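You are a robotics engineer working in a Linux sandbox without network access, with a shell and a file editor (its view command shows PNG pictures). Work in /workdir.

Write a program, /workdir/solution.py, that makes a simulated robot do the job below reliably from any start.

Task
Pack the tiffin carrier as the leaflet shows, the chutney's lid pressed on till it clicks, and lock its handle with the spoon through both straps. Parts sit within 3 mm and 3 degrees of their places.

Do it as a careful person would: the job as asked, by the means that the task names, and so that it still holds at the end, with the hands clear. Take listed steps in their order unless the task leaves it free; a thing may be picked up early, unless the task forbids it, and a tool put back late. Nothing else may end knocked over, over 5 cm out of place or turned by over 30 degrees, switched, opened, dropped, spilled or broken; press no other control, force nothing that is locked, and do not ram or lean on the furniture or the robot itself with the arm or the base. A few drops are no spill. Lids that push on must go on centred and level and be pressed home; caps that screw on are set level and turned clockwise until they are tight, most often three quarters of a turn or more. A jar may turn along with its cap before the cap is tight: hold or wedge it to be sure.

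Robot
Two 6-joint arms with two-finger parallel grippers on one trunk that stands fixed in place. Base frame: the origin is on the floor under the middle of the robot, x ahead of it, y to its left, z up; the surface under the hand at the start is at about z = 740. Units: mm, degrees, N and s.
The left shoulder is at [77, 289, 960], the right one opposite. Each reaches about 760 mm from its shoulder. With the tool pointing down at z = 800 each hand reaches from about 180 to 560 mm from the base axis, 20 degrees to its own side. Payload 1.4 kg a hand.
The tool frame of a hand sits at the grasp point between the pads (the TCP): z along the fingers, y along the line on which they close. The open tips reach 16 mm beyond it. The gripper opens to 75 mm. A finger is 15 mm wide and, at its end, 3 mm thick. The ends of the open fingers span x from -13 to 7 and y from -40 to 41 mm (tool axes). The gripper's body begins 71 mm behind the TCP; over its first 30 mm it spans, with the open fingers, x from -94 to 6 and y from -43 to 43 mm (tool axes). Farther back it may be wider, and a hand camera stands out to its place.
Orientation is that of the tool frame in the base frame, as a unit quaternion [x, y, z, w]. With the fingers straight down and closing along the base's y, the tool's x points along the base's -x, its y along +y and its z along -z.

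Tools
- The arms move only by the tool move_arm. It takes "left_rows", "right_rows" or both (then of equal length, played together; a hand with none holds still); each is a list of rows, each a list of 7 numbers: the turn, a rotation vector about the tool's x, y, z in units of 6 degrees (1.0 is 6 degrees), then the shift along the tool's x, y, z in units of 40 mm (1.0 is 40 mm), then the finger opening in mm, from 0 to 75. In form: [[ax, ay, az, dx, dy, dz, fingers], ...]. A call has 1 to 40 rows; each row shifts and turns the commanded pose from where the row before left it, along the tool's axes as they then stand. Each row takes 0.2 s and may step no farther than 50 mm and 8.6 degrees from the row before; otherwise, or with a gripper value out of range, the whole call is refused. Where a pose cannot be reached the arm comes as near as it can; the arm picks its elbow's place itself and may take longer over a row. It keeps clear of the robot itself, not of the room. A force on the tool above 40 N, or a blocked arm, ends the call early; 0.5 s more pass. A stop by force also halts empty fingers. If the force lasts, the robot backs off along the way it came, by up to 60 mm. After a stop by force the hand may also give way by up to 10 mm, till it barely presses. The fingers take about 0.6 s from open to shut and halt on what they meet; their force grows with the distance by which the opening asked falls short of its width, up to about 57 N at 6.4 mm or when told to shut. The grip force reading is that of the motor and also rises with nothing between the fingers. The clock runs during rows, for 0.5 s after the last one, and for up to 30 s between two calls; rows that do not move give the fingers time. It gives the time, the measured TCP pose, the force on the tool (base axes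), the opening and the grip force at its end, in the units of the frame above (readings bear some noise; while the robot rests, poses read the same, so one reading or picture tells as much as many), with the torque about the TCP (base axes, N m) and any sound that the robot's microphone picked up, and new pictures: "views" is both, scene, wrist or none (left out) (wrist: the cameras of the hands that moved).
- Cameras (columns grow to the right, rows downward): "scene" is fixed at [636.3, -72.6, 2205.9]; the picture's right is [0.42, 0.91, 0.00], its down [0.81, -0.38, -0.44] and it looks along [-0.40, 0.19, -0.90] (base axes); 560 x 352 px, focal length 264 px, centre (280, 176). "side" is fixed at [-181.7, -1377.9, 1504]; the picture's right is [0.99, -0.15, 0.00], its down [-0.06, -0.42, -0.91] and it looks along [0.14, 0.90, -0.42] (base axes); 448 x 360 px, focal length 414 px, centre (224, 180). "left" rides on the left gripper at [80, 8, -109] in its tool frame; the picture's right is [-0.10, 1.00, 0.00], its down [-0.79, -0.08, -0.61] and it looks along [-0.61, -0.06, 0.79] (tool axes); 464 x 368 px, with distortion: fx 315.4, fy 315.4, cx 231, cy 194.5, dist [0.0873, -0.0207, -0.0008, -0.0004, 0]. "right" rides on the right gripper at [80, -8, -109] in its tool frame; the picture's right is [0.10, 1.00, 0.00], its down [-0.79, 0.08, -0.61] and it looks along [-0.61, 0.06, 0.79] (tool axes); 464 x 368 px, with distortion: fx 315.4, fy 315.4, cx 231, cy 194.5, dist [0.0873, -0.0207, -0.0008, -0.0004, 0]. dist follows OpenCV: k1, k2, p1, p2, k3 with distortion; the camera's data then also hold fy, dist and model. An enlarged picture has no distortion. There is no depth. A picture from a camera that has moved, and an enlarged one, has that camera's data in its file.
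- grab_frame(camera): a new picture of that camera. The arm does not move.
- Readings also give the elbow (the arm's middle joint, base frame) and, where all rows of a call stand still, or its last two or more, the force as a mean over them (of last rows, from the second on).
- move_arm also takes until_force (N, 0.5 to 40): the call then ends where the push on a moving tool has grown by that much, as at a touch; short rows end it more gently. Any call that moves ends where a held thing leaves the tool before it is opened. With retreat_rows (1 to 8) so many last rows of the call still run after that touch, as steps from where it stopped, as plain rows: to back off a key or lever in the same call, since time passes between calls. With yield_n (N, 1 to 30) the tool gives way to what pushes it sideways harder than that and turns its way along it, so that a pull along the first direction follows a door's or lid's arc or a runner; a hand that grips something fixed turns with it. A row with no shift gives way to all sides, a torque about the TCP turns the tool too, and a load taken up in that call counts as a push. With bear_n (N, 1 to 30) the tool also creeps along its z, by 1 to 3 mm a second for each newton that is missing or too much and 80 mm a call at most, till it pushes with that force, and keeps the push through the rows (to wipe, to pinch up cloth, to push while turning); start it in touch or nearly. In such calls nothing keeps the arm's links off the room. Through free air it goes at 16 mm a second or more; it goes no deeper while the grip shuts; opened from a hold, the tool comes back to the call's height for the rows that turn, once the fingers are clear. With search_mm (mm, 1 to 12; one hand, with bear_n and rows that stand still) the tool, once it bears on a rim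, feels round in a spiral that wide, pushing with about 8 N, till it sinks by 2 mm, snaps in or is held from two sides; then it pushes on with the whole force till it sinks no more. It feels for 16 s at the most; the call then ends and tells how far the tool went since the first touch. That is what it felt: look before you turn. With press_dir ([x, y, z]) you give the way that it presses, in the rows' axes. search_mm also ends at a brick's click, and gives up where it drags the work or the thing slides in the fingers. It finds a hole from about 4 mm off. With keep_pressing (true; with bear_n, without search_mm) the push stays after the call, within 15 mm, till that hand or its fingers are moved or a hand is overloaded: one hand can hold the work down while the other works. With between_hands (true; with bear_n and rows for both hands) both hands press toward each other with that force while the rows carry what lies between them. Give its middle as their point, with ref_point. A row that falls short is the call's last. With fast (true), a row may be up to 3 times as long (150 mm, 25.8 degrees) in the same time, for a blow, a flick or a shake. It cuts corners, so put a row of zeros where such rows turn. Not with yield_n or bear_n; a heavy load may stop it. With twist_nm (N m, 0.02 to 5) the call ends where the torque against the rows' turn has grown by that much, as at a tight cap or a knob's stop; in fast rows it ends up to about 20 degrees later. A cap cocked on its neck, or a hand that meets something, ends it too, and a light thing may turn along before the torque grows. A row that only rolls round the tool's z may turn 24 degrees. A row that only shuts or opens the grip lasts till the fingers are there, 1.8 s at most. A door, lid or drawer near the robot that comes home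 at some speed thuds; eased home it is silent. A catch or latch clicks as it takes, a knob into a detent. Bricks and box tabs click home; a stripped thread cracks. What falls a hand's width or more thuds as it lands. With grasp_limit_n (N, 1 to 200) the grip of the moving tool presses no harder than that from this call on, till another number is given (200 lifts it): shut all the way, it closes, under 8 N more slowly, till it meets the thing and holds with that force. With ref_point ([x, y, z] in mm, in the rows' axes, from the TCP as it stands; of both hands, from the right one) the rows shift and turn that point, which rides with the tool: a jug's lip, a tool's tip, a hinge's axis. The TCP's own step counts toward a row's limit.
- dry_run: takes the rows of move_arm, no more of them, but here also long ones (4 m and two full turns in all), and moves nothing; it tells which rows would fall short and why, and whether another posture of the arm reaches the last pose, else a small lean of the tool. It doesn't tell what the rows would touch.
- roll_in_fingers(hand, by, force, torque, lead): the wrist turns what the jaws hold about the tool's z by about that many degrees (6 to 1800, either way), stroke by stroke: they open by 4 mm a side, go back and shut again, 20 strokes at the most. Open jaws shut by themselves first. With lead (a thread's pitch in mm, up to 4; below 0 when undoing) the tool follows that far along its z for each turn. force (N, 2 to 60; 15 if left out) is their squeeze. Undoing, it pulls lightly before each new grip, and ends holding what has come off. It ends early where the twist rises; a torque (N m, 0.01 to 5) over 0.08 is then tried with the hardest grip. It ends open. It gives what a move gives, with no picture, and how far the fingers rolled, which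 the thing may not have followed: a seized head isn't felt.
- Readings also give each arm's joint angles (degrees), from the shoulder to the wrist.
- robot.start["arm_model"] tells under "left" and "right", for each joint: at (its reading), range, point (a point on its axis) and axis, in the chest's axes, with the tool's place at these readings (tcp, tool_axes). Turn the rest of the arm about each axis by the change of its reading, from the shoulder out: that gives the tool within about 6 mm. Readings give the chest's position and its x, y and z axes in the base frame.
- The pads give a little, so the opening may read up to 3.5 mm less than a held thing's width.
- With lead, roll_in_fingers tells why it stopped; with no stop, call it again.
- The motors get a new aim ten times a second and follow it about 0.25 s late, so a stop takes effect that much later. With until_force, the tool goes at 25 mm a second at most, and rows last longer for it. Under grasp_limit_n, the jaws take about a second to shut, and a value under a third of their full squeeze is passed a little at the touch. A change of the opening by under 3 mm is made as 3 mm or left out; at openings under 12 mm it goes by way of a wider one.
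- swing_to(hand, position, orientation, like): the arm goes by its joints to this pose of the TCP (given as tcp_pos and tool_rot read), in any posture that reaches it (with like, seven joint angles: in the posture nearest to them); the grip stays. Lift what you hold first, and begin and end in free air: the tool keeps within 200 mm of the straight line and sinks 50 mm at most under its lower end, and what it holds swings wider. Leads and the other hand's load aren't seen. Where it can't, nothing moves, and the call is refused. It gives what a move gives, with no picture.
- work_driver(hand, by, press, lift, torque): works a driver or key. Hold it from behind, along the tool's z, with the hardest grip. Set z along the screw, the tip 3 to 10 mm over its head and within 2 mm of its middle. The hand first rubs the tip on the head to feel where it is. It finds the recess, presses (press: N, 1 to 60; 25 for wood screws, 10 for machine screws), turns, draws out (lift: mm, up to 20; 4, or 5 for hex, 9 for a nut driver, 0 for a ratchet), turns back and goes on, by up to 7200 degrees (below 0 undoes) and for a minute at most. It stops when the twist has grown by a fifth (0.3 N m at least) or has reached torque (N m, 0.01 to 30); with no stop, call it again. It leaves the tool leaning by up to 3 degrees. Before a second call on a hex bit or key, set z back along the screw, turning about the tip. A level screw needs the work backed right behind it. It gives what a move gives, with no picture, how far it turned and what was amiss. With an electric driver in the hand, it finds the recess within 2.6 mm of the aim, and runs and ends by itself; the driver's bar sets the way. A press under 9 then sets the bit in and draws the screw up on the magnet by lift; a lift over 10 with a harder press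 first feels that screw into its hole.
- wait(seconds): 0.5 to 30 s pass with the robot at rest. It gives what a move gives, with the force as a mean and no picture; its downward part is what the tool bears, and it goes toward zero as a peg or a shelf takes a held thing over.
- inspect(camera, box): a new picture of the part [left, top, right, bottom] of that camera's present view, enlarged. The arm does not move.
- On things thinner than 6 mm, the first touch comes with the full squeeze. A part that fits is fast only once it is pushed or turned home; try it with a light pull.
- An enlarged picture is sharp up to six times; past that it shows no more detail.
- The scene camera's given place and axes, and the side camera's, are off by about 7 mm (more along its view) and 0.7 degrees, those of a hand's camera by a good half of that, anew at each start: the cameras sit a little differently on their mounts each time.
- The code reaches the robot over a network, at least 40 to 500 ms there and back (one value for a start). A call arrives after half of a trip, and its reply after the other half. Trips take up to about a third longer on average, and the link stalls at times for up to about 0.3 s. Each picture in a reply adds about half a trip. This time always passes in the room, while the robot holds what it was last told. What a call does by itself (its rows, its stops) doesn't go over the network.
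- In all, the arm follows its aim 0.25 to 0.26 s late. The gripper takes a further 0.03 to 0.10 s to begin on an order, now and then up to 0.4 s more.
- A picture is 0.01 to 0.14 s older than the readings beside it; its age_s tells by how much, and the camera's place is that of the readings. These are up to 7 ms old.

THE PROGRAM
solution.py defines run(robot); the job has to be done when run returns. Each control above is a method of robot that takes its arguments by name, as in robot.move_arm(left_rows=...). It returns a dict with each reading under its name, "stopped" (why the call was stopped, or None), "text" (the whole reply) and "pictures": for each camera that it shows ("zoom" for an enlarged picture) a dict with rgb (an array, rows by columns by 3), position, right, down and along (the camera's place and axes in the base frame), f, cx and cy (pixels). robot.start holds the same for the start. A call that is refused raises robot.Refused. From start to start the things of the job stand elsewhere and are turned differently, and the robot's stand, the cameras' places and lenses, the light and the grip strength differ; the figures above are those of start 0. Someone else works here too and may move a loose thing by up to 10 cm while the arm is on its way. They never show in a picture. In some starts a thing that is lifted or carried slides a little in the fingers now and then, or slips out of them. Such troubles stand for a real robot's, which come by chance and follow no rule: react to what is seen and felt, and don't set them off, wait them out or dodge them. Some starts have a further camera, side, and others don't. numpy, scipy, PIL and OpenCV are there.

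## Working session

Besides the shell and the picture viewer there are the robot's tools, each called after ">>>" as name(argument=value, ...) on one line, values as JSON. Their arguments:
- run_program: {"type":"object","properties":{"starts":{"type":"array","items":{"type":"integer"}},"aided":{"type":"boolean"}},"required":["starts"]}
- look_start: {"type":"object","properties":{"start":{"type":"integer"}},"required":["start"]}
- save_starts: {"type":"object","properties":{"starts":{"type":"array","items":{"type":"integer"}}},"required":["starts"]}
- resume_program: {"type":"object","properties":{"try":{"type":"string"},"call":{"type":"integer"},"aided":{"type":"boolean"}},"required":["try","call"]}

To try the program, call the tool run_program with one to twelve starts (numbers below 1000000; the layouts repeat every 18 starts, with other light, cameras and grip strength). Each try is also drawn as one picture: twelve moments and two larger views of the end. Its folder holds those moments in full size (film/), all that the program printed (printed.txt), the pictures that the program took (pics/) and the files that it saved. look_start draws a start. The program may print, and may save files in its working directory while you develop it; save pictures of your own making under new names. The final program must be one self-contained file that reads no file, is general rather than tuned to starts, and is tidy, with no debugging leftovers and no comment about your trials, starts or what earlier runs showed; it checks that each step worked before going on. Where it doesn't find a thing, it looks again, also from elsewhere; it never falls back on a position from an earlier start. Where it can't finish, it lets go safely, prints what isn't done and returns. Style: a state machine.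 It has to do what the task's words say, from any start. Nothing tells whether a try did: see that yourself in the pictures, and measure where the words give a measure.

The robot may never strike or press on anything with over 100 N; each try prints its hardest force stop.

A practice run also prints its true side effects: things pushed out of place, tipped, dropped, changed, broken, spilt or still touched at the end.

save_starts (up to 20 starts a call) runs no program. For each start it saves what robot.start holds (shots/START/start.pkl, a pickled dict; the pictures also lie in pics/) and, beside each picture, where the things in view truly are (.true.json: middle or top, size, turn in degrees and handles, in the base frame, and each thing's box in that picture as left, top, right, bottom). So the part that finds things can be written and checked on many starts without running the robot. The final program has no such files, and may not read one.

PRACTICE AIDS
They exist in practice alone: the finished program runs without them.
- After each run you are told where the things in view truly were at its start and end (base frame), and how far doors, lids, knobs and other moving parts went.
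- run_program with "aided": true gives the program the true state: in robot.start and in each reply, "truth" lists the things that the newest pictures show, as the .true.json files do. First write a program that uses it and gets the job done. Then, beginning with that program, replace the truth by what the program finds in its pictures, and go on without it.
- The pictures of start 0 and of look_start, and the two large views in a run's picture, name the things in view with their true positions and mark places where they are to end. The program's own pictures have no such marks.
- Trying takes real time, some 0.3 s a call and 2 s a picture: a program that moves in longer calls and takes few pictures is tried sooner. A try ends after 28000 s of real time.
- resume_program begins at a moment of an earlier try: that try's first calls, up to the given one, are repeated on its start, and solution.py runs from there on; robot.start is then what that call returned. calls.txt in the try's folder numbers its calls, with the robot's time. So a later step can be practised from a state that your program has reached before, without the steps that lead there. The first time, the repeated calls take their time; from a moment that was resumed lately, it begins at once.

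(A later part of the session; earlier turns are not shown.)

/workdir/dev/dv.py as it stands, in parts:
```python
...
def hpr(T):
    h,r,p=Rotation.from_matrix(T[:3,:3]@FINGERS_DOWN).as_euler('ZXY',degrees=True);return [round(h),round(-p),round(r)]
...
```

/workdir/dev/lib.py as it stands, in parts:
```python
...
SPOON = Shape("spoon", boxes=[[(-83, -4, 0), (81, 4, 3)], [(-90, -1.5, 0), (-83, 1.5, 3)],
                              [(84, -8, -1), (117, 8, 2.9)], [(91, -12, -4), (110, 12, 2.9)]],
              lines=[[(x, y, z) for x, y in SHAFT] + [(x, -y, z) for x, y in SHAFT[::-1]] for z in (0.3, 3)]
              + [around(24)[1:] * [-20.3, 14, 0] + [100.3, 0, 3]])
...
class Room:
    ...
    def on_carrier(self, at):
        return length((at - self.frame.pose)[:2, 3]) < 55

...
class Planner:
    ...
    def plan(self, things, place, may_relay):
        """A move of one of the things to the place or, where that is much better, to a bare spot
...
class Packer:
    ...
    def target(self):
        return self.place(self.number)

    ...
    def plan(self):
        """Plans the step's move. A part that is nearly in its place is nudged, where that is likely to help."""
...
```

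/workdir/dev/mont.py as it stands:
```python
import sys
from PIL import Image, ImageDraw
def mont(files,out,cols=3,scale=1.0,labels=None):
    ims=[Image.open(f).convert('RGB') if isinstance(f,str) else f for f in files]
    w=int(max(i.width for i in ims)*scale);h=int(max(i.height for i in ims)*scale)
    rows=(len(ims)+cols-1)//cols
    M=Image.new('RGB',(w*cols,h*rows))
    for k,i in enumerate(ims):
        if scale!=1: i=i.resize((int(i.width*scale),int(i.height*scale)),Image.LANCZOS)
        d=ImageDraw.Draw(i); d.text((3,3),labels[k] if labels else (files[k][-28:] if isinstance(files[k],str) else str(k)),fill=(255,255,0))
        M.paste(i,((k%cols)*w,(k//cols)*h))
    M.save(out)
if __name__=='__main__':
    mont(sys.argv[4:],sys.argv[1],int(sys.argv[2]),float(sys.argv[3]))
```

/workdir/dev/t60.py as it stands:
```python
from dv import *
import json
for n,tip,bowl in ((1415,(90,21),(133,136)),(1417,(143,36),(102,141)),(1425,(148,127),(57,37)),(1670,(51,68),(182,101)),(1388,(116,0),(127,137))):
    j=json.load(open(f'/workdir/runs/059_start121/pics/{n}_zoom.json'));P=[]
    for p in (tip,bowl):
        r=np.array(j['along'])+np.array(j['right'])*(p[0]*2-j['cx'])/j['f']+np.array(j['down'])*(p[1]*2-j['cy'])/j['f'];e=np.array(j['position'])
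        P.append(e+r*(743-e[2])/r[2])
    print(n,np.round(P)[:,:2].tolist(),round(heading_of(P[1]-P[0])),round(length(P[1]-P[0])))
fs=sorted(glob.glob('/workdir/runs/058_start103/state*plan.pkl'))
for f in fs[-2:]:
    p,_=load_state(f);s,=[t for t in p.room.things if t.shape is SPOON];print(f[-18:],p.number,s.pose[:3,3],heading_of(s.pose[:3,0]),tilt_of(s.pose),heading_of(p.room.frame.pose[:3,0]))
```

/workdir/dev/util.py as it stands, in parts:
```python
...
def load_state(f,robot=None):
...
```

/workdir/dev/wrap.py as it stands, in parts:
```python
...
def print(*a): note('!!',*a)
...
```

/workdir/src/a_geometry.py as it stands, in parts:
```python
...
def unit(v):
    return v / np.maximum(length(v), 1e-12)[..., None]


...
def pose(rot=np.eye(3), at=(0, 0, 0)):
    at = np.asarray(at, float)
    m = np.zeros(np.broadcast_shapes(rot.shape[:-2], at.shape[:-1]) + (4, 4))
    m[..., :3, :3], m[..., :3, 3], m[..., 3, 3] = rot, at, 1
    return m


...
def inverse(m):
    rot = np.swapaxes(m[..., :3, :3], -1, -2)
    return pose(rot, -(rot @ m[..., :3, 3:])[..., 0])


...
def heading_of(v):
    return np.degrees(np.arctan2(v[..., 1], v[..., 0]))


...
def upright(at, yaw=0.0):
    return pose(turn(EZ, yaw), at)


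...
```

```bash
cd /workdir && cat src/j_hands.py && cat dev/dv.py
```

```text
# ----------------------------------------------------------------------------------------------
# Taking things up and putting them down, by the sight of the hand that does it
# ----------------------------------------------------------------------------------------------

class Lost(Setback):
    """A thing is not where it was."""

    def __init__(self, thing):
        super().__init__("the %s is not where it was" % thing.shape.name)
        self.thing = thing


def grazing(eye, point):
    """Whether an eye is too low over a point to tell how far away it is."""
    return unit(eye - point)[2] < 0.56


def refit(room, thing, views, spread, axes=None, original=None, scales=(1, 3)):
    """Measures a thing's pose anew, close to where it is thought to be and then in a wider range. False if it
    is hidden. Food may lie askew, but only its middle counts."""
    shape, fits = thing.shape, []
    others = [other for other in room.things + room.loads() if other not in (thing, original)]
    for scale in scales:
        askew = np.repeat([0, 8 * (shape.soft and scale > 1)], 3)
        fits.append(Fit(shape, thing.pose, views, scale * np.array(spread) + askew, others, axes))
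        if fits[0].seen < 0.11:
            return False
        if fits[-1].support > 0.85:
            break
    fit = fits[np.argmax([fit.support * (fit.seen >= 0.11) - 0.05 * scale for fit, scale in zip(fits, scales)])]
    if fit.support < 0.55:
        raise Lost(thing)
    fitted = shift(*transform(fit.pose, shape.middle) - thing.middle) @ thing.pose if shape.soft else fit.pose
    eye = views[0].pose[:3, 3]
    unsure = unit(eye - thing.middle) * (len(views) == 1 and not spread[3] and grazing(eye, thing.middle))
    thing.pose = shift(*unsure * (unsure @ (thing.pose - fitted)[:3, 3])) @ fitted
    return True


def enter(room, arm, way):
    """Brings the hand through free air to the first of some poses and then along the others."""
    room.travel(arm, arm.joints_for(way[0]))
    arm.way_back = way[:1]
    for tool in way[1:]:
        arm.glide(tool)
        arm.way_back.append(tool)


def leave(arm):
    """Takes the hand back into free air by the way it came."""
    if arm.way_back:
        arm.creep(arm.way_back.pop(), 30, 2.5, tries=1)
    while arm.way_back:
        arm.glide(arm.way_back.pop(), step=10)


def seize(room, move):
    """Closes a hand on a thing, looking at it twice on the way."""
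    arm, thing, grip = move.arm, move.thing, move.grip
    *way, tool = move.to_thing
    arm.fingers(move.opening)
    enter(room, arm, way)
    planned, back = thing.pose, unit((way[-1] - tool)[:3, 3])
    for distance in (30, 0):
        refit(room, thing, [arm.look_at(thing.skin)], [2.5, 2.5, 0.7, 0, 0, 0 if thing.shape in ROUND else 1.5])
        change = thing.pose @ inverse(planned)
        if length((change @ tool - tool)[:3, 3]) > 7:
            raise Setback("the %s has moved" % thing.shape.name)
        arm.way_back[-1], goal = change @ way[-1], change @ tool
        if not arm.creep(shift(*distance * back) @ goal, 16 + distance, 1.0, tries=4):
            raise Lost(thing)
    arm.settle(goal, 1.1, tries=5)
    grip.close(arm)
    if not grip.holds(arm):
        arm.fingers(move.opening)
        raise Lost(thing)
    arm.held, arm.grip = thing, grip
    arm.grasp = shift(*(inverse(arm.pose) @ goal)[:3, 3] * [1, 0, 1]) @ inverse(move.grasp)
    room.things.remove(thing)


def refit_load(room, arm, views, spread, scales=(1, 3)):
    """Measures how the held thing lies between the pads, along which it may slide and turn."""
    shape = arm.held.shape
    squeezed = [[middle, (radii[0], arm.width / 2 + 0.4, radii[2])] for middle, radii in shape.balls]
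    thing = Thing(Shape(shape.name, balls=squeezed, soft=True) if shape.soft else shape, arm.pose @ arm.grasp)
    refit(room, thing, views, spread, arm.pose, arm.held, scales)
    arm.grasp = inverse(arm.pose) @ thing.pose


def look_in_hand(room, arm, scales):
    view = arm.look_at(transform(arm.pose @ arm.grasp, arm.held.shape.skin))
    refit_load(room, arm, [view], arm.grip.slack, scales)


def hand_for(arm, place, planned):
    """The hand's pose that puts the held thing at a place, turned as planned as far as it may be."""
    shape, as_planned = arm.held.shape, planned @ arm.grasp
    if shape.soft:
        return shift(*transform(place, shape.middle) - transform(as_planned, shape.middle)) @ planned
    alike = turned_like(place, as_planned)
    if shape not in ROUND:
        alike = place @ upright(np.zeros(3), 180.0 * (place[:3, 0] @ as_planned[:3, 0] < 0))
    return alike @ inverse(arm.grasp)
import sys,pickle,glob,os,time; sys.path.insert(0,'/workdir/dev')
import lib; from lib import *
from mont import mont
from PIL import Image
np.set_printoptions(suppress=True,linewidth=170,precision=2)
class Rb: pass
def arms_of(s=0,cal=None):
    r=Rb(); r.start=pickle.load(open(f'/workdir/shots/{s}/start.pkl','rb'))
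    arms=[Arm(r,h) for h in('left','right')]
    if cal:
        for a,c in zip(arms,pickle.load(open(cal,'rb'))): a.offsets,a.base_error,a.flex,a.mount=c
    return arms
def load(run,cal=None):
    d=glob.glob(f'/workdir/runs/{run}*')[0];s=int(d.split('start')[1])
    cal=cal or next((f for f in(d+'/cal.pkl',f'/workdir/dev/cal{s}.pkl') if os.path.exists(f)),None)
    arms=arms_of(s%18,cal);V=[]
    for e in sum((pickle.load(open(f,'rb')) for f in sorted(glob.glob(d+'/log*.pkl'))),[]):
        v=View.__new__(View);v.__dict__.update(e);v.arm=arms[v.side=='right'];V.append(v)
    return arms,V
def show(ims,cols=4,scale=1,out='/workdir/dev/m1.png',labels=None,gamma=1):
    ims=[getattr(i,'rgb',i) for i in ims];h=max(i.shape[0] for i in ims);w=max(i.shape[1] for i in ims)
    ims=[np.pad(i if i.ndim==3 else np.dstack([i]*3),((0,h-i.shape[0]),(0,w-i.shape[1]),(0,0))) for i in ims]
    mont([Image.fromarray(np.uint8(255*(np.clip(i,0,255)/255)**gamma)) for i in ims],out,cols,scale,labels or [str(i) for i in range(len(ims))])
def draw(v,pts,k=2,col=(255,0,0),im=None,line=False):
    im=cv2.resize(v.rgb,None,fx=k,fy=k,interpolation=cv2.INTER_CUBIC) if im is None else im
    u=np.round(((v.project(np.asarray(pts,float))+.5)*k-.5)*16).astype(np.int32)
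    if line: cv2.polylines(im,[u],False,col,1,cv2.LINE_AA,4)
    else:
        for p in u: cv2.circle(im,tuple(map(int,p)),10,col,-1,cv2.LINE_AA,4)
    return im
def rect(v,T,xr,yr,res=.2,step=10,gamma=.6):
    """warp onto plane z=0 of pose T, x to the right, y up; with grid ticks"""
    xs=np.arange(xr[0],xr[1],res);ys=np.arange(yr[1],yr[0],-res);X,Y=np.meshgrid(xs,ys)
    u=v.project(transform(T,np.c_[X.ravel(),Y.ravel(),0*X.ravel()])).reshape(*X.shape,2).astype(np.float32)
    im=cv2.remap(v.rgb,u,None,cv2.INTER_CUBIC);im=np.uint8(255*(im/255)**gamma);o=im.copy()
    for x in range(int(np.ceil(xr[0]/step))*step,int(xr[1]),step):
        c=int(round((x-xr[0])/res));cv2.line(o,(c,0),(c,9999),(255,0,0),1);cv2.putText(im,str(x),(c+1,im.shape[0]-3),0,.35,(255,255,0));cv2.putText(o,str(x),(c+1,im.shape[0]-3),0,.35,(255,255,0))
    for y in range(int(np.ceil(yr[0]/step))*step,int(yr[1]),step):
        c=int(round((yr[1]-y)/res));cv2.line(o,(0,c),(9999,c),(255,0,0),1);cv2.putText(im,str(y),(0,c-1),0,.35,(255,255,0));cv2.putText(o,str(y),(0,c-1),0,.35,(255,255,0))
    return cv2.addWeighted(im,.75,o,.25,0)
def plane(x,y,at=(0,0,0)): return pose(np.array([x,y,np.cross(x,y)]).T,at)
def overlay(v,shape,T,k=1.5,others=(),im=None,col=(255,0,0)):
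    p,_=shape.outline(transform(inverse(T),v.pose[:3,3]));p=transform(T,p)
    return draw(v,p[in_sight([Thing(shape,T),*others],p,v.pose[:3,3])],k,col,im)
def say(f,n=''): print(n,f.pose[:3,3],to_rotvec(f.pose[:3,:3]@turn(EZ,-heading_of(f.pose[:3,0])))[:2],round(heading_of(f.pose[:3,0]),2),'sup %.2f seen %.2f'%(f.support,f.seen),f.doubt)
import json
SURV={0:'011_start0',7:'011_start7',**{s:f'012_start{s}' for s in(3,4,8,11,13,17)}}
def truth(s):
    seen={}
    for f in glob.glob(f'/workdir/shots/{s%18}/pics/*.true.json'):
        for t in json.load(open(f))['things']: seen[tuple(t['centre'])]=t
    K=dict(frame=FRAME,tin=TIN,lid=LID,dumpling=PADDU,idli=IDLI,laddu=LADDU,cup=CUP,handle=HANDLE)
    return [Thing(K[t['name'].split()[-1]],upright(np.array(t['centre'])-[0,0,t['size'][2]/2],t['yaw'])) for t in seen.values()]
SH={s.name:s for s in COLOURS}
def things_of(s): return [Thing(SH[n],p) for n,p in pickle.load(open(f'/workdir/dev/things{s}.pkl','rb'))]
exec(open('/workdir/dev/util.py').read())
def scene(s):
    arms=arms_of(s%18);room=Room(arms);load_scene(arms,room,s)
    for a in arms: a.q=PARKED.copy()
    return arms,room
def hpr(T):
    h,r,p=Rotation.from_matrix(T[:3,:3]@FINGERS_DOWN).as_euler('ZXY',degrees=True);return [round(h),round(-p),round(r)]
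def rundir(run): return glob.glob(f'/workdir/runs/{run}*')[0]
def fits(run): return pickle.load(open(rundir(run)+'/fits.pkl','rb'))
ALLSH={s.name:s for s in vars(lib).values() if isinstance(s,Shape)}
def shape_of(f): return ALLSH[f['shape']]
def refit_log(f,V,shape=None,guess=None,spread=None):
    vs=[V[n] for n in f['views']]
    for v in vs:
        if 'screening' not in v.__dict__: v.screening=[STAND]+[Thing(Hand(w),h) for w,h in getattr(v,'scr',[])]
    g=f['guess'] if guess is None else guess
    r=Fit(shape or shape_of(f),g,vs,f['spread'] if spread is None else spread,[Thing(ALLSH[s],p) for s,p in f['others'] if s in ALLSH],f['axes']);r.d=twist_between(g,r.pose);return r
```

```bash
cd /workdir && export OMP_NUM_THREADS=1 OPENBLAS_NUM_THREADS=1 && cat dev/b.sh dev/build.py | head -60; cat dev/util.py | head -60; cat runs/059_start121/printed.txt; cat runs/059_start114/printed.txt; ls runs/058_start103/state*plan.pkl | tail -4
```

```text
#!/bin/bash
cd /workdir; [ -n "$1" ] && echo "$1" > dev/cfg.json; python3 dev/build.py dev/util.py dev/e9.py dev/wrap.py && python3 -m py_compile solution.py
import sys,glob
s=''.join(open(f).read() for f in sorted(glob.glob('/workdir/src/*.py')))
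open('/workdir/dev/lib.py','w').write(s)
if sys.argv[1:]!=['-']:
    open('/workdir/solution.py','w').write(s.rstrip('\n')+'\n'+''.join('\n\n'+open(f).read() for f in sys.argv[1:]))
import pickle, os
PARK=np.array([-25,-10,90,60,90,0.])
LOG=[];KEPT=[]
def calibrated(robot,s):
    arms=[Arm(robot,h) for h in('left','right')]
    for a,c in zip(arms,pickle.load(open(f'/workdir/dev/cal{s}.pkl','rb'))): a.offsets,a.base_error,a.flex,a.mount=c
    return arms
NV=[0,0]
def keep(v,tag,**kw):
    LOG.append(dict({k:x for k,x in v.__dict__.items() if k not in('arm','screening')},side=v.arm.side,tag=tag,**kw));KEPT.append(v);NV[0]+=1
    if len(LOG)>=16: save(10)
    return v
def save(n=99):
    for e,v in zip(LOG,KEPT): e['scr']=[(t.shape.opening,t.pose) for t in v.screening[2:]];e['pose']=v.pose;e['hand']=v.hand
    pickle.dump(LOG[:n],open('log%03d.pkl'%NV[1],'wb'));NV[1]+=1;del LOG[:n],KEPT[:n]
def zoom(a,p,r,tag,**kw):
    cam=a.pose@a.mount;l=transform(inverse(cam),np.array(p,float));f=l[:2]/l[2];r2=f@f
    u=315.4*f*(1+.0873*r2-.0207*r2*r2)+[231,194.5];h=max(31,315.4*r/l[2])*np.array([1.26,1])
    return keep(a.look(np.r_[np.maximum(u-h,0),np.minimum(u+h,[464,368])]),tag,**kw)
def viewq(a,target,eye,zmin=950,n=30000,seed=0):
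    rng=np.random.default_rng(seed);target=np.array(target,float)
    E=eye+rng.normal(size=(n,3))*rng.uniform(0,80,(n,1));d=unit(target-E)
    l=unit(np.c_[rng.uniform(-.4,.4,n),rng.uniform(-.42,-.25,n),np.ones(n)])
    def basis(z,x): x=unit(x-z*(x*z).sum(-1,keepdims=True));return np.stack([x,np.cross(z,x),z],-1)
    T=pose(basis(d,rng.normal(size=(n,3)))@basis(l,EX).swapaxes(1,2),E)@inverse(a.mount)
    q=a.chain.backward(T);ok=(a.chain.margin(q)>8)&(transform(T,[[0,0,16],[-94,0,-71],[100,0,-109],[-44,0,-200]])[:,:,2].min(1)>zmin)
    i=np.argmin(np.where(ok,length(E-eye)+.2*np.nan_to_num(np.abs(q-a.q).max(1)),1e9));return a.joints_for(T[i])
def safe_swing(a,q,zmin=940):
    for via in ([],[np.r_[(q[0]+a.q[0])/2,-10,80,50,90,(q[5]+a.q[5])/2]]):
        z=a.chain.forward(joint_path([a.q,*via,q],4))[:,2,3]
        if z.min()>=min(zmin,z[0],z[-1])-1: break
    a.swing(*via,q);a.robot.wait(seconds=.5)
def load_scene(arms,room,s):
    d=pickle.load(open(f'/workdir/dev/scene{s}.pkl','rb'));SH={x.name:x for x in COLOURS}
    for a,c in zip(arms,d['arms']): a.__dict__.update(c)
    room.things=[Thing(SH[n],p) for n,p in d['things']];room.bare=(np.vstack([d['bare'][0]]+[t.pose[:3,3] for t in room.things if t.shape.soft]),np.r_[d['bare'][1],[32 for t in room.things if t.shape.soft]]);room.frame=room.things[0];room.floor=TABLE_Z
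    room.fixtures[1:]=[Thing(Shape('leaflet',boxes=d['leaf'][0]),d['leaf'][1]),Thing(NEIGHBOURS,shift(0,max(t.skin[:,1].max() for t in room.things),TABLE_Z))]
def _named():
    g=globals();return {n:o for n,o in g.items() if isinstance(o,(Shape,Thing)) or isinstance(o,type) and o.__module__==Shape.__module__}
def dump_state(obj,f,robot):
    ids={id(o):n for n,o in _named().items()};ids[id(robot)]='robot'
    class Pk(pickle.Pickler):
        def persistent_id(s,o): return ids.get(id(o))
    with open(f,'wb') as h: Pk(h).dump(obj)
def load_state(f,robot=None):
    d=dict(_named(),robot=robot)
    class M:
        def __new__(c,*a): return Move(*a) if len(a)==8 else Move(*a[:2],None,*a[2:])
    d['Move']=M;d['FoodGrip']=d['SpongyGrip']=SoftGrip
    class U(pickle.Unpickler):
        def persistent_load(s,n): return d[n]
    r=U(open(f,'rb')).load();a,b=r[0].arms;a.twin,b.twin=b,a;[x.__dict__.setdefault('trail',[]) for x in (a,b)]
    return r
Setback: the paddu is not where it was
Setback: the left arm was stopped: stopped in row 13 (left hand): the held thing left the tool; the commanded pose is now the measured one
Setback: the right arm was stopped: stopped in row 5 (right hand): the held thing left the tool; the commanded pose is now the measured one
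Setback: the spoon is not where it was
Setback: the spoon is not where it was
Setback: the spoon is not where it was
Setback: the spoon is not where it was
Setback: the spoon is not where it was
Setback: the spoon is not where it was
Setback: the spoon is not where it was
Not done: spoon not packed
Setback: the left arm was stopped: stopped in row 14 (left hand): the held thing left the tool; the commanded pose is now the measured one
Setback: the paddu is not where it was
Setback: the paddu is not where it was
Setback: the paddu is not where it was
Setback: the paddu is not where it was
Setback: the paddu is not to be seen
Setback: the paddu is not to be seen
Setback: the paddu is not to be seen
Not done: paddu not packed, paddu not packed, paddu not packed, tin not packed, idli not packed, idli not packed, idli not packed, tin not packed, chutney cup not packed, laddu not packed, laddu not packed, chutney lid not packed, lid not packed, handle not packed, spoon not packed, chutney lid not pressed on
runs/058_start103/state1034_plan.pkl
runs/058_start103/state1076_plan.pkl
runs/058_start103/state1121_plan.pkl
runs/058_start103/state1167_plan.pkl
```

```bash
cd /workdir && cat src/h_room.py
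```

```text
# ----------------------------------------------------------------------------------------------
# The room: clearances, routes and viewpoints
# ----------------------------------------------------------------------------------------------

LIFT = 55 * EZ
FROM_ABOVE, FROM_BESIDE = 0.8, 0.4   # sines of the angles at which a camera looks down
PARKED = np.array([-25.0, -10, 90, 60, 90, 0])
UNSURVEYED = Shape("unsurveyed space", boxes=[[(150, -900, 900), (900, 900, 915)], [(650, -900, 900), (660, 900, 1030)],
                                              [(300, 660, 900), (900, 900, 990)]])
NEIGHBOURS = Shape("things beside the job", boxes=[[(330, 5, 0), (1200, 900, 100)], [(330, 80, 0), (1200, 900, 250)]])
ROOM_FOR_HAND = Shape("hand", boxes=[[(-105, -70, -170), (120, 70, -45)], [(-70, -60, -45), (20, 60, 25)]])


class Room:
    """What is known to stand on the table, and how the arms get past it."""

    def __init__(self, arms):
        self.arms, self.things, self.frame, self.bare = arms, [], None, None
        self.fixtures = [STAND, Thing(UNSURVEYED, np.eye(4))]
        self.floor, self.left_edge = UNSURVEYED.boxes[0][1, 2], 0.0
        self.rng = np.random.default_rng(0)
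        arms[0].twin, arms[1].twin = arms[::-1]

    def add(self, things):
        """Notes things of the job. Others are taken to stand beyond the leftmost of them."""
        self.things += things
        self.left_edge = max(self.left_edge, *(thing.skin[:, 1].max() for thing in things))
        self.fixtures[2:] = [Thing(NEIGHBOURS, shift(0, self.left_edge, TABLE_Z))]

    @contextmanager
    def keeping_above(self, height):
        """Within this, the hands reckon with unknown things of some height."""
        self.floor += height
        try:
            yield
        finally:
            self.floor -= height

    def on_carrier(self, at):
        return length((at - self.frame.pose)[:2, 3]) < 55

    def way_off(self, shape, at):
        """The straight move that frees a thing from where it sits."""
        if not self.on_carrier(at):
            return LIFT
        if shape is SPOON:
            return (180 - (at - self.frame.pose)[:3, 3] @ at[:3, 0]) * at[:3, 0]
        if shape in (TIN, LID, HANDLE):
            return (self.frame.pose[2, 3] + FRAME.top + 12 - at[2, 3]) * EZ
        return 35 * EZ if shape is CAP else LIFT

    def letting_go(self, shape, place, tools):
        """Where a hand opens that has a thing at its place in these poses. Fingers have no room beside food
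        that is all the way down in a tin, so they open with their tips just above where its middle will be."""
        falls = transform(place, shape.middle)[2] + 6 - transform(tools, FINGER[0, 0] * EZ)[..., 2:]
        return pose(at=np.maximum(falls, 2) * EZ) @ tools if shape.soft and self.on_carrier(place) else tools

    def loads(self):
        """The things in the hands, where they now are."""
        for arm in self.arms:
            if arm.held:
                arm.held.pose = arm.pose @ arm.grasp
        return [arm.held for arm in self.arms if arm.held]

    def body_of(self, arm, hand=ROOM_FOR_HAND):
        """An arm as things that are in the other one's way."""
        joints = arm.chain.frames(arm.q)[1]
        links = Shape("arm", rods=[[a, b, 55] for a, b in itertools.pairwise(joints[:4])],
                      balls=[[p, (70, 70, 70)] for p in joints[2:5]])
        held = [Thing(arm.held.shape, arm.pose @ arm.grasp)] if arm.held else []
        return [Thing(links, np.eye(4)), Thing(hand, arm.pose), *held]

    def screening(self, arm):
        """The parts of the robot that may be in the way of an arm's camera."""
        return [STAND, *self.body_of(arm.twin, Hand(arm.twin.width))[:2]]

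    def clearance(self, tools, opening, without=None, held=None, most=12):
        """How far the hand at these poses, with a thing held in its frame, stays from the things."""
        things = [thing for thing in self.things if thing is not without]
        skin = np.vstack([np.zeros((0, 3))] + [thing.skin for thing in things])
        gaps = gap_to(things, transform(tools, finger_corners(opening)[:, :3].reshape(-1, 3)), most).min(1)
        for first in range(0, len(tools), 100):
            local = transform(inverse(tools[first:first + 100]), skin)
            i, j = np.nonzero(np.all(np.abs(local - [8, 0, -92]) < np.add([102, 64, 108], most), axis=-1))
            np.minimum.at(gaps, first + i, Hand(opening).distance(local[i, j]))
            if held and things:
                gaps[first:first + 100] = np.minimum(gaps[first:first + 100], gap_to([held], local, most).min(1))
        return gaps

    def off_walls(self, tools, opening, without):
        """Whether the fingertips at these poses neither meet a tin's wall nor have it between them."""
        tins = [thing for thing in self.things if thing.shape is TIN and thing is not without]
        span = grid(FINGER[0, 1:3], np.linspace(-1, 1, 20) * (opening / 2 + FINGER[0, 4]), FINGER[0, :1])
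        return gap_to(tins, transform(tools, span), 1).min(1) > 0.7

    def elbow_room(self, arm, q, opening, held=None, most=40):
        """How far the arm in these postures stays from the fixtures, the other arm and its own shoulder,
        and how far its forearm stays from the things."""
        tools, joints, _ = arm.chain.frames(arm.link_angles(q))
        load = [transform(held.pose, held.shape.skin[::3])] if held else []
        points = transform(tools, np.vstack([hand_points(opening), *load]))
        motor = 1.6 * joints[:, 4:5] - 0.6 * transform(tools, [WRIST])
        forearm = np.concatenate([np.linspace(joints[:, 2], joints[:, 3], 7, axis=1), motor], 1)
        own = np.concatenate([joints[:, :1] - 20 * EZ, np.linspace(joints[:, 1], joints[:, 2], 7, axis=1)], 1)
        around_it = self.fixtures + self.body_of(arm.twin)
        return np.min([gap_to(around_it, points, most).min(1),
                       gap_to(around_it + self.things, forearm, most + 42).min(1) - 42,
                       length(points[:, :, None] - own[:, None]).min((1, 2)) - 45], axis=0)

    def leeway(self, arm, q, most=40):
        """How far the arm in these postures, as it now is, stays from everything."""
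        opening, tools = max(arm.width, arm.opening), arm.pose_at(q)
        held = arm.held and Thing(arm.held.shape, arm.grasp)
        points = np.vstack([hand_points(opening), *([transform(held.pose, held.shape.skin)] if held else [])])
        return np.min([self.elbow_room(arm, q, opening, held, most), self.clearance(tools, opening, None, held, most),
                       transform(tools, points)[..., 2].min(1) - self.floor], axis=0)

    def postures(self, arm, count):
        """Random postures with the hand over the table."""
        q = self.rng.uniform([-45, -50, 45, -75, 25, -105], [95, 70, 160, 80, 155, 105], (count, 6))
        tools = arm.chain.forward(q)
        x, y, z = tools[:, :3, 3].T
        return q[(x > 190) & (np.abs(y) < 620) & (z > 955) & (z < 1200) & (tools[:, 2, 2] < 0.3)]

    def risks(self, arm, q):
        """Weights of postures, so that things are carried low and well inside the table's edges."""
        spots = arm.chain.forward(q)[:, :3, 3]
        return 1 + bool(arm.held) * (edge_risk(spots) + np.maximum(0, spots[:, 2] - 800) / 100)

    def route(self, arm, goal):
        """The shortest way to a posture that keeps well clear of everything, of some random ones and of
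        those that begin back along the arm's trail."""
        ends = np.array([arm.q, goal])
        raised = [[q] + [r for r in arm.joints_for(pose(at=np.outer([50, 110], EZ)) @ arm.pose_at(q))
                         if arm.margin(r) > 0] + [q - [0, 12, 0, 0, 0, 0]] for q in ends]
        routes = [[a, b] for a in raised[0] for b in raised[1]]
        for a, b in routes * 14:
            via = (a + b) / 2 + self.rng.normal(size=6) * self.rng.uniform(0, 1) * [25, 20, 20, 15, 10, 20]
            via[1] -= self.rng.uniform(0, 25)
            if arm.margin(via) > 0:
                routes.append([a, via, b])
        routes += [[*arm.trail[:count + 1], b] for count in range(len(arm.trail)) for b in raised[1]]
        vias, brimful = self.postures(arm, 1200), arm.held and arm.held.shape is CUP
        if brimful:
            cups = arm.pose_at(vias) @ arm.grasp
            vias = arm.joints_for(upright(cups[:, :3, 3], heading_of(cups[:, :3, 0])) @ inverse(arm.grasp))
        routes += [[via] for via in vias[arm.margin(vias) > 0]]
        at_ends = self.leeway(arm, ends) - 1.5
        paths = [joint_path([ends[0], *vias, goal], np.clip(at_ends.min() / 6, 0.8, 2.5)) for vias in routes]
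        lengths = [length(np.diff(path, axis=0) * [1, 1, 0.7, 0.4, 0.4, 0.2]) @ self.risks(arm, path[1:])
                   for path in paths]
        for wanted, most_tilt in ((30, 14), (16, 25)):
            for i in np.argsort(lengths):
                tools = arm.pose_at(paths[i])
                if brimful and tilt_of(tools @ arm.grasp).max() > most_tilt:
                    continue
                gone = np.abs(paths[i][:, None] - ends).max(-1)
                needed = np.minimum(wanted, (at_ends + 0.5 * gone).min(1))
                if all(np.all(self.leeway(arm, paths[i][k::4]) >= needed[k::4]) for k in range(4)):
                    return [q for q in routes[i] if np.abs(q - ends).max(1).min() > 0] + [goal]
        raise Setback("no free way for the %s arm" % arm.side)

    def travel(self, arm, goal):
        if np.abs(goal - arm.q).max() > 1:
            route = self.route(arm, goal)
            arm.trail = [*route[-2::-1], arm.q, *arm.trail][:10]
            arm.swing(*route, step=3 if arm.held else 5)

    def park(self):
        for arm in self.arms:
            if not arm.held:
                self.travel(arm, PARKED)

    def viewpoint(self, arm, points, eyes, steepness):
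        """A posture, and its worth, from which the camera sees points well and not as from other eyes."""
        middle, count = points.mean(0), 4000
        nearest = np.clip(3.4 * length(points - middle).max(), 200, 360)
        ways = unit(self.rng.normal(size=(count, 3)) + 1.6 * steepness * EZ)
        ranges = nearest + self.rng.exponential(70, count)
        sideways = unit(np.cross(ways, self.rng.normal(size=(count, 3))))
        rots = np.stack([sideways, np.cross(sideways, ways), -ways], -1) @ turn(EX, -15)
        cameras = pose(rots, middle + ranges[:, None] * ways)
        q = arm.joints_for(cameras @ inverse(arm.mount), rounds=3)
        worth = -ranges / 400 - 3 * (ways[:, 2] - steepness) ** 2 - np.abs(q - arm.q).max(1) / 400
        for eye in eyes:
            worth -= 1.5 * np.clip(ways @ unit(eye - middle), 0, 1) ** 4
        index = np.flatnonzero(arm.margin(q) > 3)
        index = index[np.argsort(-worth[index])[:400]]
        index = index[self.leeway(arm, q[index]) > 25][:40] if len(index) else index
        if not len(index):
            return None, -np.inf
        hiding, some = self.things + self.loads() + self.screening(arm), thinned(points, 40)
        seen = [in_sight(hiding, some, camera[:3, 3]) & in_picture(camera, some) for camera in cameras[index]]
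        worth = worth[index] + 3 * np.mean(seen, axis=1)
        return q[index[worth.argmax()]], worth.max()

    def sighting(self, arm, tool, points):
        """A posture with the hand close to a pose, and turned like it, whose camera sees some points."""
        steps = np.arange(-140, 141, 28)
        offsets = grid(steps, steps, [0, 35, 70, 120])
        tools, points = pose(at=offsets) @ tool, thinned(points, 40)
        local, eye = transform(inverse(tools), points), arm.mount[:3, 3]
        x, y, z = np.moveaxis(transform(inverse(arm.mount), local), -1, 0)
        seen = (np.abs(x) < 0.68 * z) & (y > -0.56 * z) & (y < 0.3 * z)
        for reach in range(80, 150, 4):
            seen[seen] = Hand(arm.width).distance(eye + reach * unit(local[seen] - eye)) > 2
        if arm.held:
            seen[seen] = in_sight([Thing(arm.held.shape, arm.grasp)], local[seen], eye)
        worth = np.minimum(seen.mean(1), 0.85) - length(offsets) / 450
        q = arm.joints_for(tools)
        index = np.flatnonzero(arm.margin(q) > 1)
        index = index[np.argsort(-worth[index])[:120]]
        index = index[self.leeway(arm, q[index]) > 14]
        if not len(index):
            raise Setback("the %s hand cannot get a view there" % arm.side)
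        return q[index[0]]

    def look(self, arm, points):
        view = arm.look_at(points)
        view.screening = self.screening(arm)
        return view

    def views_of(self, points, *steepnesses):
        """Pictures of some points from different sides, taken by whichever hands are empty."""
        views = []
        for _ in range(len(steepnesses) + 3):
            eyes, steepness = [view.pose[:3, 3] for view in views], steepnesses[len(views)]
            options = [(*self.viewpoint(arm, points, eyes, steepness), arm) for arm in self.arms if not arm.held]
            q, _, arm = max(options, key=lambda option: option[1])
            if q is not None:
                with suppress(Setback):
                    self.travel(arm, q)
                    views.append(self.look(arm, points))
            if len(views) == len(steepnesses):
                return views
        raise Setback("no hand can get a view")

    def tour(self, with_leaflet):
        """Pictures of the whole table."""
        views = []
        for arm in self.arms:
            self.park()
            for q in [] if arm.held else self.survey_postures(arm, with_leaflet):
                with suppress(Setback):
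                    self.travel(arm, q)
                    views.append(arm.look())
        self.park()
        return views

    def survey_postures(self, arm, with_leaflet):
        """Postures from which the camera sees the arm's side of the table a few times over, and
        others, as unlike as can be, from which it sees the print of the leaflet behind the things."""
        q = self.postures(arm, 16000)
        q = q[self.leeway(arm, q) > 35]
        cameras = arm.pose_at(q) @ arm.mount
        table = grid(np.arange(170, 790, 40), arm.sign * np.arange(-80, 680, 40), [TABLE_Z])
        ways = table - cameras[:, None, :3, 3]
        worth = in_picture(cameras, table) * unit(ways)[..., 2] ** 2 / np.maximum(length(ways), 330) ** 2
        worth /= worth.max(0) + 1e-12
        chosen, seen = [], np.zeros(len(table))
        for _ in range(13):
            chosen.append(np.argmax(np.sqrt(worth) @ (seen + 0.15) ** -2))
            seen += worth[chosen[-1]]
        backdrop = grid([800], np.arange(-150, 351, 50), [820, 880, 940])
        facing = np.flatnonzero(in_picture(cameras, backdrop).mean(1) > 0.6)
        for _ in range(12 * with_leaflet):
            unlike = length(((q[facing, None] - q[chosen[12:]]) / q[facing].std(0))).min(1)
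            chosen.append(facing[unlike.argmax()])
        tour = [arm.q]
        while chosen:
            tour.append(q[chosen.pop(np.abs(q[chosen] - tour[-1]).max(1).argmin())])
        return tour[1:]


def edge_risk(spots):
    """Grows toward the table's near edges, over which a thing could roll."""
    return np.maximum(0, np.maximum(290 - spots[:, 0], -230 - spots[:, 1])) / 25


def in_picture(cameras, points):
    """Whether hand cameras at these poses show the points beyond their open fingers."""
    x, y, z = np.moveaxis(transform(inverse(cameras), points), -1, 0)
    return (y > -0.56 * z) & (np.abs(x) < 0.67 * z) & ((y < -0.15 * z) | (np.abs(x) < 0.22 * z) & (y < 0.3 * z))
```

```bash
cd /workdir && export OMP_NUM_THREADS=1 OPENBLAS_NUM_THREADS=1 && python3 dev/build.py - && cat > dev/t61.py <<'EOF'
from dv import *
p,_=load_state('/workdir/runs/058_start103/state1167_plan.pkl')
s,=[t for t in p.room.things if t.shape is SPOON]
print(p.number,p.relays,s.pose[:3,3],heading_of(s.pose[:3,0]),p.room.frame.pose[:3,3],heading_of(p.room.frame.pose[:3,0]))
for t in p.room.things:
    if not p.room.on_carrier(t.pose): print(t.shape.name,t.pose[:3,3])
d=unit(np.array([329-225,128-295,0.]))
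s.pose=upright(np.array([225,295,742.3])+90*d,heading_of(d))
print(s.pose[:3,3])
for may in (False,True):
    t=time.time();m,direct=p.planner.plan([s],p.target(),may)
    print(may,direct,m and (m.arm.side,m.merit,hpr(m.to_thing[-1]),(m.to_place[-1]@inverse(m.grasp))[:3,3],heading_of((m.to_place[-1]@inverse(m.grasp))[:3,0])),time.time()-t)
EOF
cd dev && python3 t61.py; python3 t60.py; grep -n "" /workdir/runs/059_start121/calls.txt | sed -n '1370,1430p' | cut -c1-150
```

```text
16 Counter({6: 1, 8: 1, 12: 1, 16: 1, 0: 0, 2: 0, 1: 0, 4: 0, 3: 0, 5: 0, 7: 0, 9: 0, 10: 0, 11: 0, 13: 0, 14: 0, 15: 0}) [248.75 118.36 742.32] -89.88477429262744 [444.84 109.36 739.45] -110.82179291590234
spoon rest [ 570.69 -100.18  739.96]
spoon [248.75 118.36 742.32]
[272.58 218.6  742.3 ]
False True None 0.10419106483459473
True True None 0.3297598361968994
1415 [[243.0, 291.0], [351.0, 125.0]] -57 199
1417 [[215.0, 317.0], [313.0, 146.0]] -60 197
1425 [[206.0, 298.0], [309.0, 130.0]] -58 197
1670 [[238.0, 275.0], [342.0, 110.0]] -58 195
1388 [[255.0, 64.0], [243.0, -90.0]] -94 155
state1121_plan.pkl 16 [568.42 -90.69 754.98] -73.83163315129083 0.0 -110.82179291590234
state1167_plan.pkl 16 [248.75 118.36 742.32] -89.88477429262744 0.726182550196134 -110.82179291590234
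1370:1370 3405.0 s grab_frame
1371:1371 3408.2 s move_arm
1372:1372 3408.6 s grab_frame
1373:1373 3409.1 s grab_frame
1374:1374 3418.4 s move_arm
1375:1375 3422.7 s move_arm
1376:1376 3423.1 s grab_frame
1377:1377 3426.9 s move_arm
1378:1378 3427.3 s grab_frame
1379:1379 3430.3 s move_arm
1380:1380 3430.7 s grab_frame
1381:1381 3433.4 s move_arm
1382:1382 3433.8 s grab_frame
1383:1383 3438.8 s move_arm
1384:1384 3442.8 s move_arm
1385:1385 3443.3 s grab_frame
1386:1386 3449.2 s move_arm
1387:1387 3449.6 s grab_frame
1388:1388 3453.0 s move_arm
1389:1389 3453.4 s grab_frame
1390:1390 3456.4 s move_arm
1391:1391 3456.8 s grab_frame
1392:1392 3461.2 s move_arm
1393:1393 3461.5 s grab_frame
1394:1394 3463.8 s move_arm
1395:1395 3464.2 s grab_frame
1396:1396 3468.0 s move_arm
1397:1397 3468.4 s grab_frame
1398:1398 3475.9 s move_arm
1399:1399 3476.3 s grab_frame
1400:1400 3479.1 s move_arm
1401:1401 3479.5 s grab_frame
1402:1402 3482.5 s move_arm
1403:1403 3482.9 s grab_frame
1404:1404 3486.1 s move_arm
1405:1405 3486.4 s grab_frame
1406:1406 3490.9 s move_arm
1407:1407 3491.3 s grab_frame
1408:1408 3495.5 s move_arm
1409:1409 3495.9 s grab_frame
1410:1410 3502.1 s move_arm
1411:1411 3509.7 s move_arm
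1412:1412 3510.0 s inspect
1413:1413 3516.8 s move_arm
1414:1414 3517.1 s inspect
1415:1415 3522.5 s move_arm
1416:1416 3522.8 s inspect
1417:1417 3530.5 s move_arm
1418:1418 3536.7 s move_arm
1419:1419 3541.5 s move_arm
1420:1420 3541.8 s grab_frame
1421:1421 3544.6 s move_arm
1422:1422 3545.0 s grab_frame
1423:1423 3554.3 s move_arm
1424:1424 3557.9 s move_arm
1425:1425 3558.3 s grab_frame
1426:1426 3561.7 s move_arm
1427:1427 3562.1 s grab_frame
1428:1428 3565.1 s move_arm
1429:1429 3565.4 s grab_frame
1430:1430 3569.0 s move_arm
```

```bash
cd /workdir && ls runs/059_start121/pics | grep -v json | awk -F_ '$1>1180 && $1<1440' | tr '\n' ' '; echo; awk '$1>1180 && $1<1372 {printf "%s:%s:%s ", $1,$2,substr($4,1,4)}' runs/059_start121/calls.txt; ls runs/059_start121 runs/059_start121/film; cat dev/lastpics.py
```

```text
1182_zoom.png 1184_zoom.png 1189_left.png 1191_left.png 1193_left.png 1195_left.png 1197_left.png 1199_left.png 1201_left.png 1203_left.png 1205_left.png 1207_left.png 1209_left.png 1212_left.png 1214_left.png 1217_right.png 1219_right.png 1221_right.png 1223_right.png 1225_right.png 1227_right.png 1229_right.png 1232_right.png 1234_right.png 1236_right.png 1238_right.png 1240_right.png 1242_right.png 1246_zoom.png 1249_zoom.png 1270_left.png 1272_left.png 1274_left.png 1276_left.png 1278_left.png 1280_left.png 1282_left.png 1284_left.png 1285_left.png 1287_left.png 1289_left.png 1291_left.png 1293_left.png 1296_right.png 1298_right.png 1300_right.png 1303_right.png 1305_right.png 1307_right.png 1309_right.png 1311_right.png 1313_right.png 1315_right.png 1317_right.png 1319_right.png 1320_right.png 1323_zoom.png 1325_zoom.png 1327_zoom.png 1332_left.png 1334_left.png 1336_left.png 1338_left.png 1340_left.png 1342_left.png 1344_left.png 1346_left.png 1348_left.png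 1351_left.png 1353_left.png 1355_left.png 1356_left.png 1359_right.png 1361_right.png 1363_right.png 1365_right.png 1368_right.png 1370_right.png 1372_right.png 1374_right.png 1376_right.png 1378_right.png 1380_right.png 1382_right.png 1384_right.png 1388_zoom.png 1391_zoom.png 1400_zoom.png 1402_zoom.png 1415_zoom.png 1417_zoom.png 1419_zoom.png 1423_zoom.png 1425_zoom.png 1427_zoom.png 1431_left.png 1433_left.png 1435_left.png 1437_left.png 
1181:2947.3:move 1182:2948.8:move 1183:2950.3:move 1184:2951.8:move 1185:2953.2:move 1186:2954.8:move 1187:2956.2:move 1188:2957.7:move 1189:2959.2:move 1190:2960.7:move 1191:2963.0:move 1192:2964.9:move 1193:2967.4:move 1194:2968.9:move 1195:2971.5:move 1196:2973.4:move 1197:2982.2:move 1198:2986.5:move 1199:2986.8:grab 1200:2989.8:move 1201:2990.2:grab 1202:2994.1:move 1203:2994.4:grab 1204:2998.1:move 1205:2998.4:grab 1206:3001.8:move 1207:3002.2:grab 1208:3005.6:move 1209:3005.9:grab 1210:3009.2:move 1211:3009.5:grab 1212:3013.8:move 1213:3014.1:grab 1214:3014.6:grab 1215:3019.4:move 1216:3019.8:grab 1217:3026.4:move 1218:3026.8:grab 1219:3030.3:move 1220:3030.7:grab 1221:3034.4:move 1222:3034.8:grab 1223:3040.6:move 1224:3046.2:move 1225:3046.6:grab 1226:3049.8:move 1227:3050.2:grab 1228:3054.2:move 1229:3054.5:grab 1230:3057.9:move 1231:3058.2:grab 1232:3061.3:move 1233:3061.7:grab 1234:3064.8:move 1235:3065.2:grab 1236:3068.1:move 1237:3068.5:grab 1238:3072.1:move 1239:3072.4:grab 1240:3078.2:move 1241:3078.6:grab 1242:3081.1:move 1243:3081.5:grab 1244:3090.7:move 1245:3091.1:grab 1246:3093.7:move 1247:3094.1:grab 1248:3094.6:grab 1249:3100.1:move 1250:3106.5:move 1251:3106.8:insp 1252:3114.5:move 1253:3114.9:insp 1254:3124.3:move 1255:3124.7:insp 1256:3131.8:move 1257:3140.9:move 1258:3142.6:move 1259:3147.9:move 1260:3148.3:grab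 1261:3150.9:move 1262:3151.2:grab 1263:3153.4:move 1264:3153.8:grab 1265:3157.0:move 1266:3157.3:grab 1267:3160.1:move 1268:3160.6:grab 1269:3162.9:move 1270:3163.3:grab 1271:3166.6:move 1272:3166.9:grab 1273:3169.9:move 1274:3170.3:grab 1275:3174.1:move 1276:3174.5:grab 1277:3183.8:move 1278:3184.8:move 1279:3185.2:grab 1280:3188.1:move 1281:3188.4:grab 1282:3191.4:move 1283:3191.8:grab 1284:3192.3:grab 1285:3197.8:move 1286:3202.2:move 1287:3202.5:grab 1288:3205.5:move 1289:3205.9:grab 1290:3209.3:move 1291:3209.7:grab 1292:3214.0:move 1293:3214.4:grab 1294:3223.5:move 1295:3223.8:grab 1296:3227.4:move 1297:3227.8:grab 1298:3230.8:move 1299:3231.1:grab 1300:3234.7:move 1301:3235.1:grab 1302:3237.9:move 1303:3238.3:grab 1304:3241.0:move 1305:3241.4:grab 1306:3244.8:move 1307:3245.1:grab 1308:3248.4:move 1309:3248.7:grab 1310:3253.9:move 1311:3254.3:grab 1312:3263.5:move 1313:3266.3:move 1314:3271.9:move 1315:3272.2:insp 1316:3275.1:move 1317:3276.6:move 1318:3277.1:insp 1319:3279.3:move 1320:3281.4:move 1321:3282.9:move 1322:3284.4:move 1323:3286.2:move 1324:3288.3:move 1325:3290.8:move 1326:3293.3:move 1327:3293.7:insp 1328:3297.3:move 1329:3297.7:insp 1330:3299.4:move 1331:3301.5:move 1332:3303.5:move 1333:3305.2:move 1334:3306.7:move 1335:3308.2:move 1336:3309.9:move 1337:3311.8:move 1338:3313.9:move 1339:3316.1:move 1340:3318.0:move 1341:3322.6:move 1342:3322.9:insp 1343:3328.6:move 1344:3328.9:insp 1345:3332.8:move 1346:3333.2:insp 1347:3340.3:move 1348:3344.9:move 1349:3350.1:move 1350:3350.5:insp 1351:3356.3:move 1352:3356.7:insp 1353:3361.0:move 1354:3361.4:insp 1355:3368.9:move 1356:3373.8:move 1357:3380.3:move 1358:3380.6:grab 1359:3384.5:move 1360:3384.8:grab 1361:3387.4:move 1362:3387.8:grab 1363:3391.0:move 1364:3391.5:grab 1365:3395.2:move 1366:3395.7:grab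 1367:3400.0:move 1368:3400.4:grab 1369:3404.7:move 1370:3405.0:grab 1371:3408.2:move runs/059_start121:
calls.txt
film
film.png
pics
printed.txt
solution.py

runs/059_start121/film:
00_0s.png
01_90s.png
02_170s.png
03_351s.png
04_688s.png
05_1072s.png
06_1323s.png
07_1816s.png
08_2484s.png
09_3223s.png
10_3576s.png
11_4099s.png
import sys,glob,json,os,numpy as np
from PIL import Image,ImageDraw
run,a,b=sys.argv[1],int(sys.argv[2]),int(sys.argv[3]);n=int(sys.argv[4])
fs=sorted(glob.glob(f'/workdir/runs/{run}/pics/*zoom.png'),key=lambda f:int(os.path.basename(f).split('_')[0]))
fs=[f for f in fs if a<=int(os.path.basename(f).split('_')[0])<=b];print(len(fs),os.path.basename(fs[-1]))
fs=[fs[i] for i in np.unique(np.linspace(0,len(fs)-1,n).astype(int))]
W,H=232,184;im=Image.new('RGB',(W*5,H*((len(fs)+4)//5)))
for i,f in enumerate(fs):
    p=Image.open(f).convert('RGB').resize((W,H));ImageDraw.Draw(p).text((3,3),os.path.basename(f).split('_')[0],fill='yellow');im.paste(p,(i%5*W,i//5*H))
im.save('/workdir/dev/'+sys.argv[5])
```

```bash
cd /workdir && python3 dev/lastpics.py 059_start121 1170 1430 20 m1.png
```

```text
18 1427_zoom.png
```

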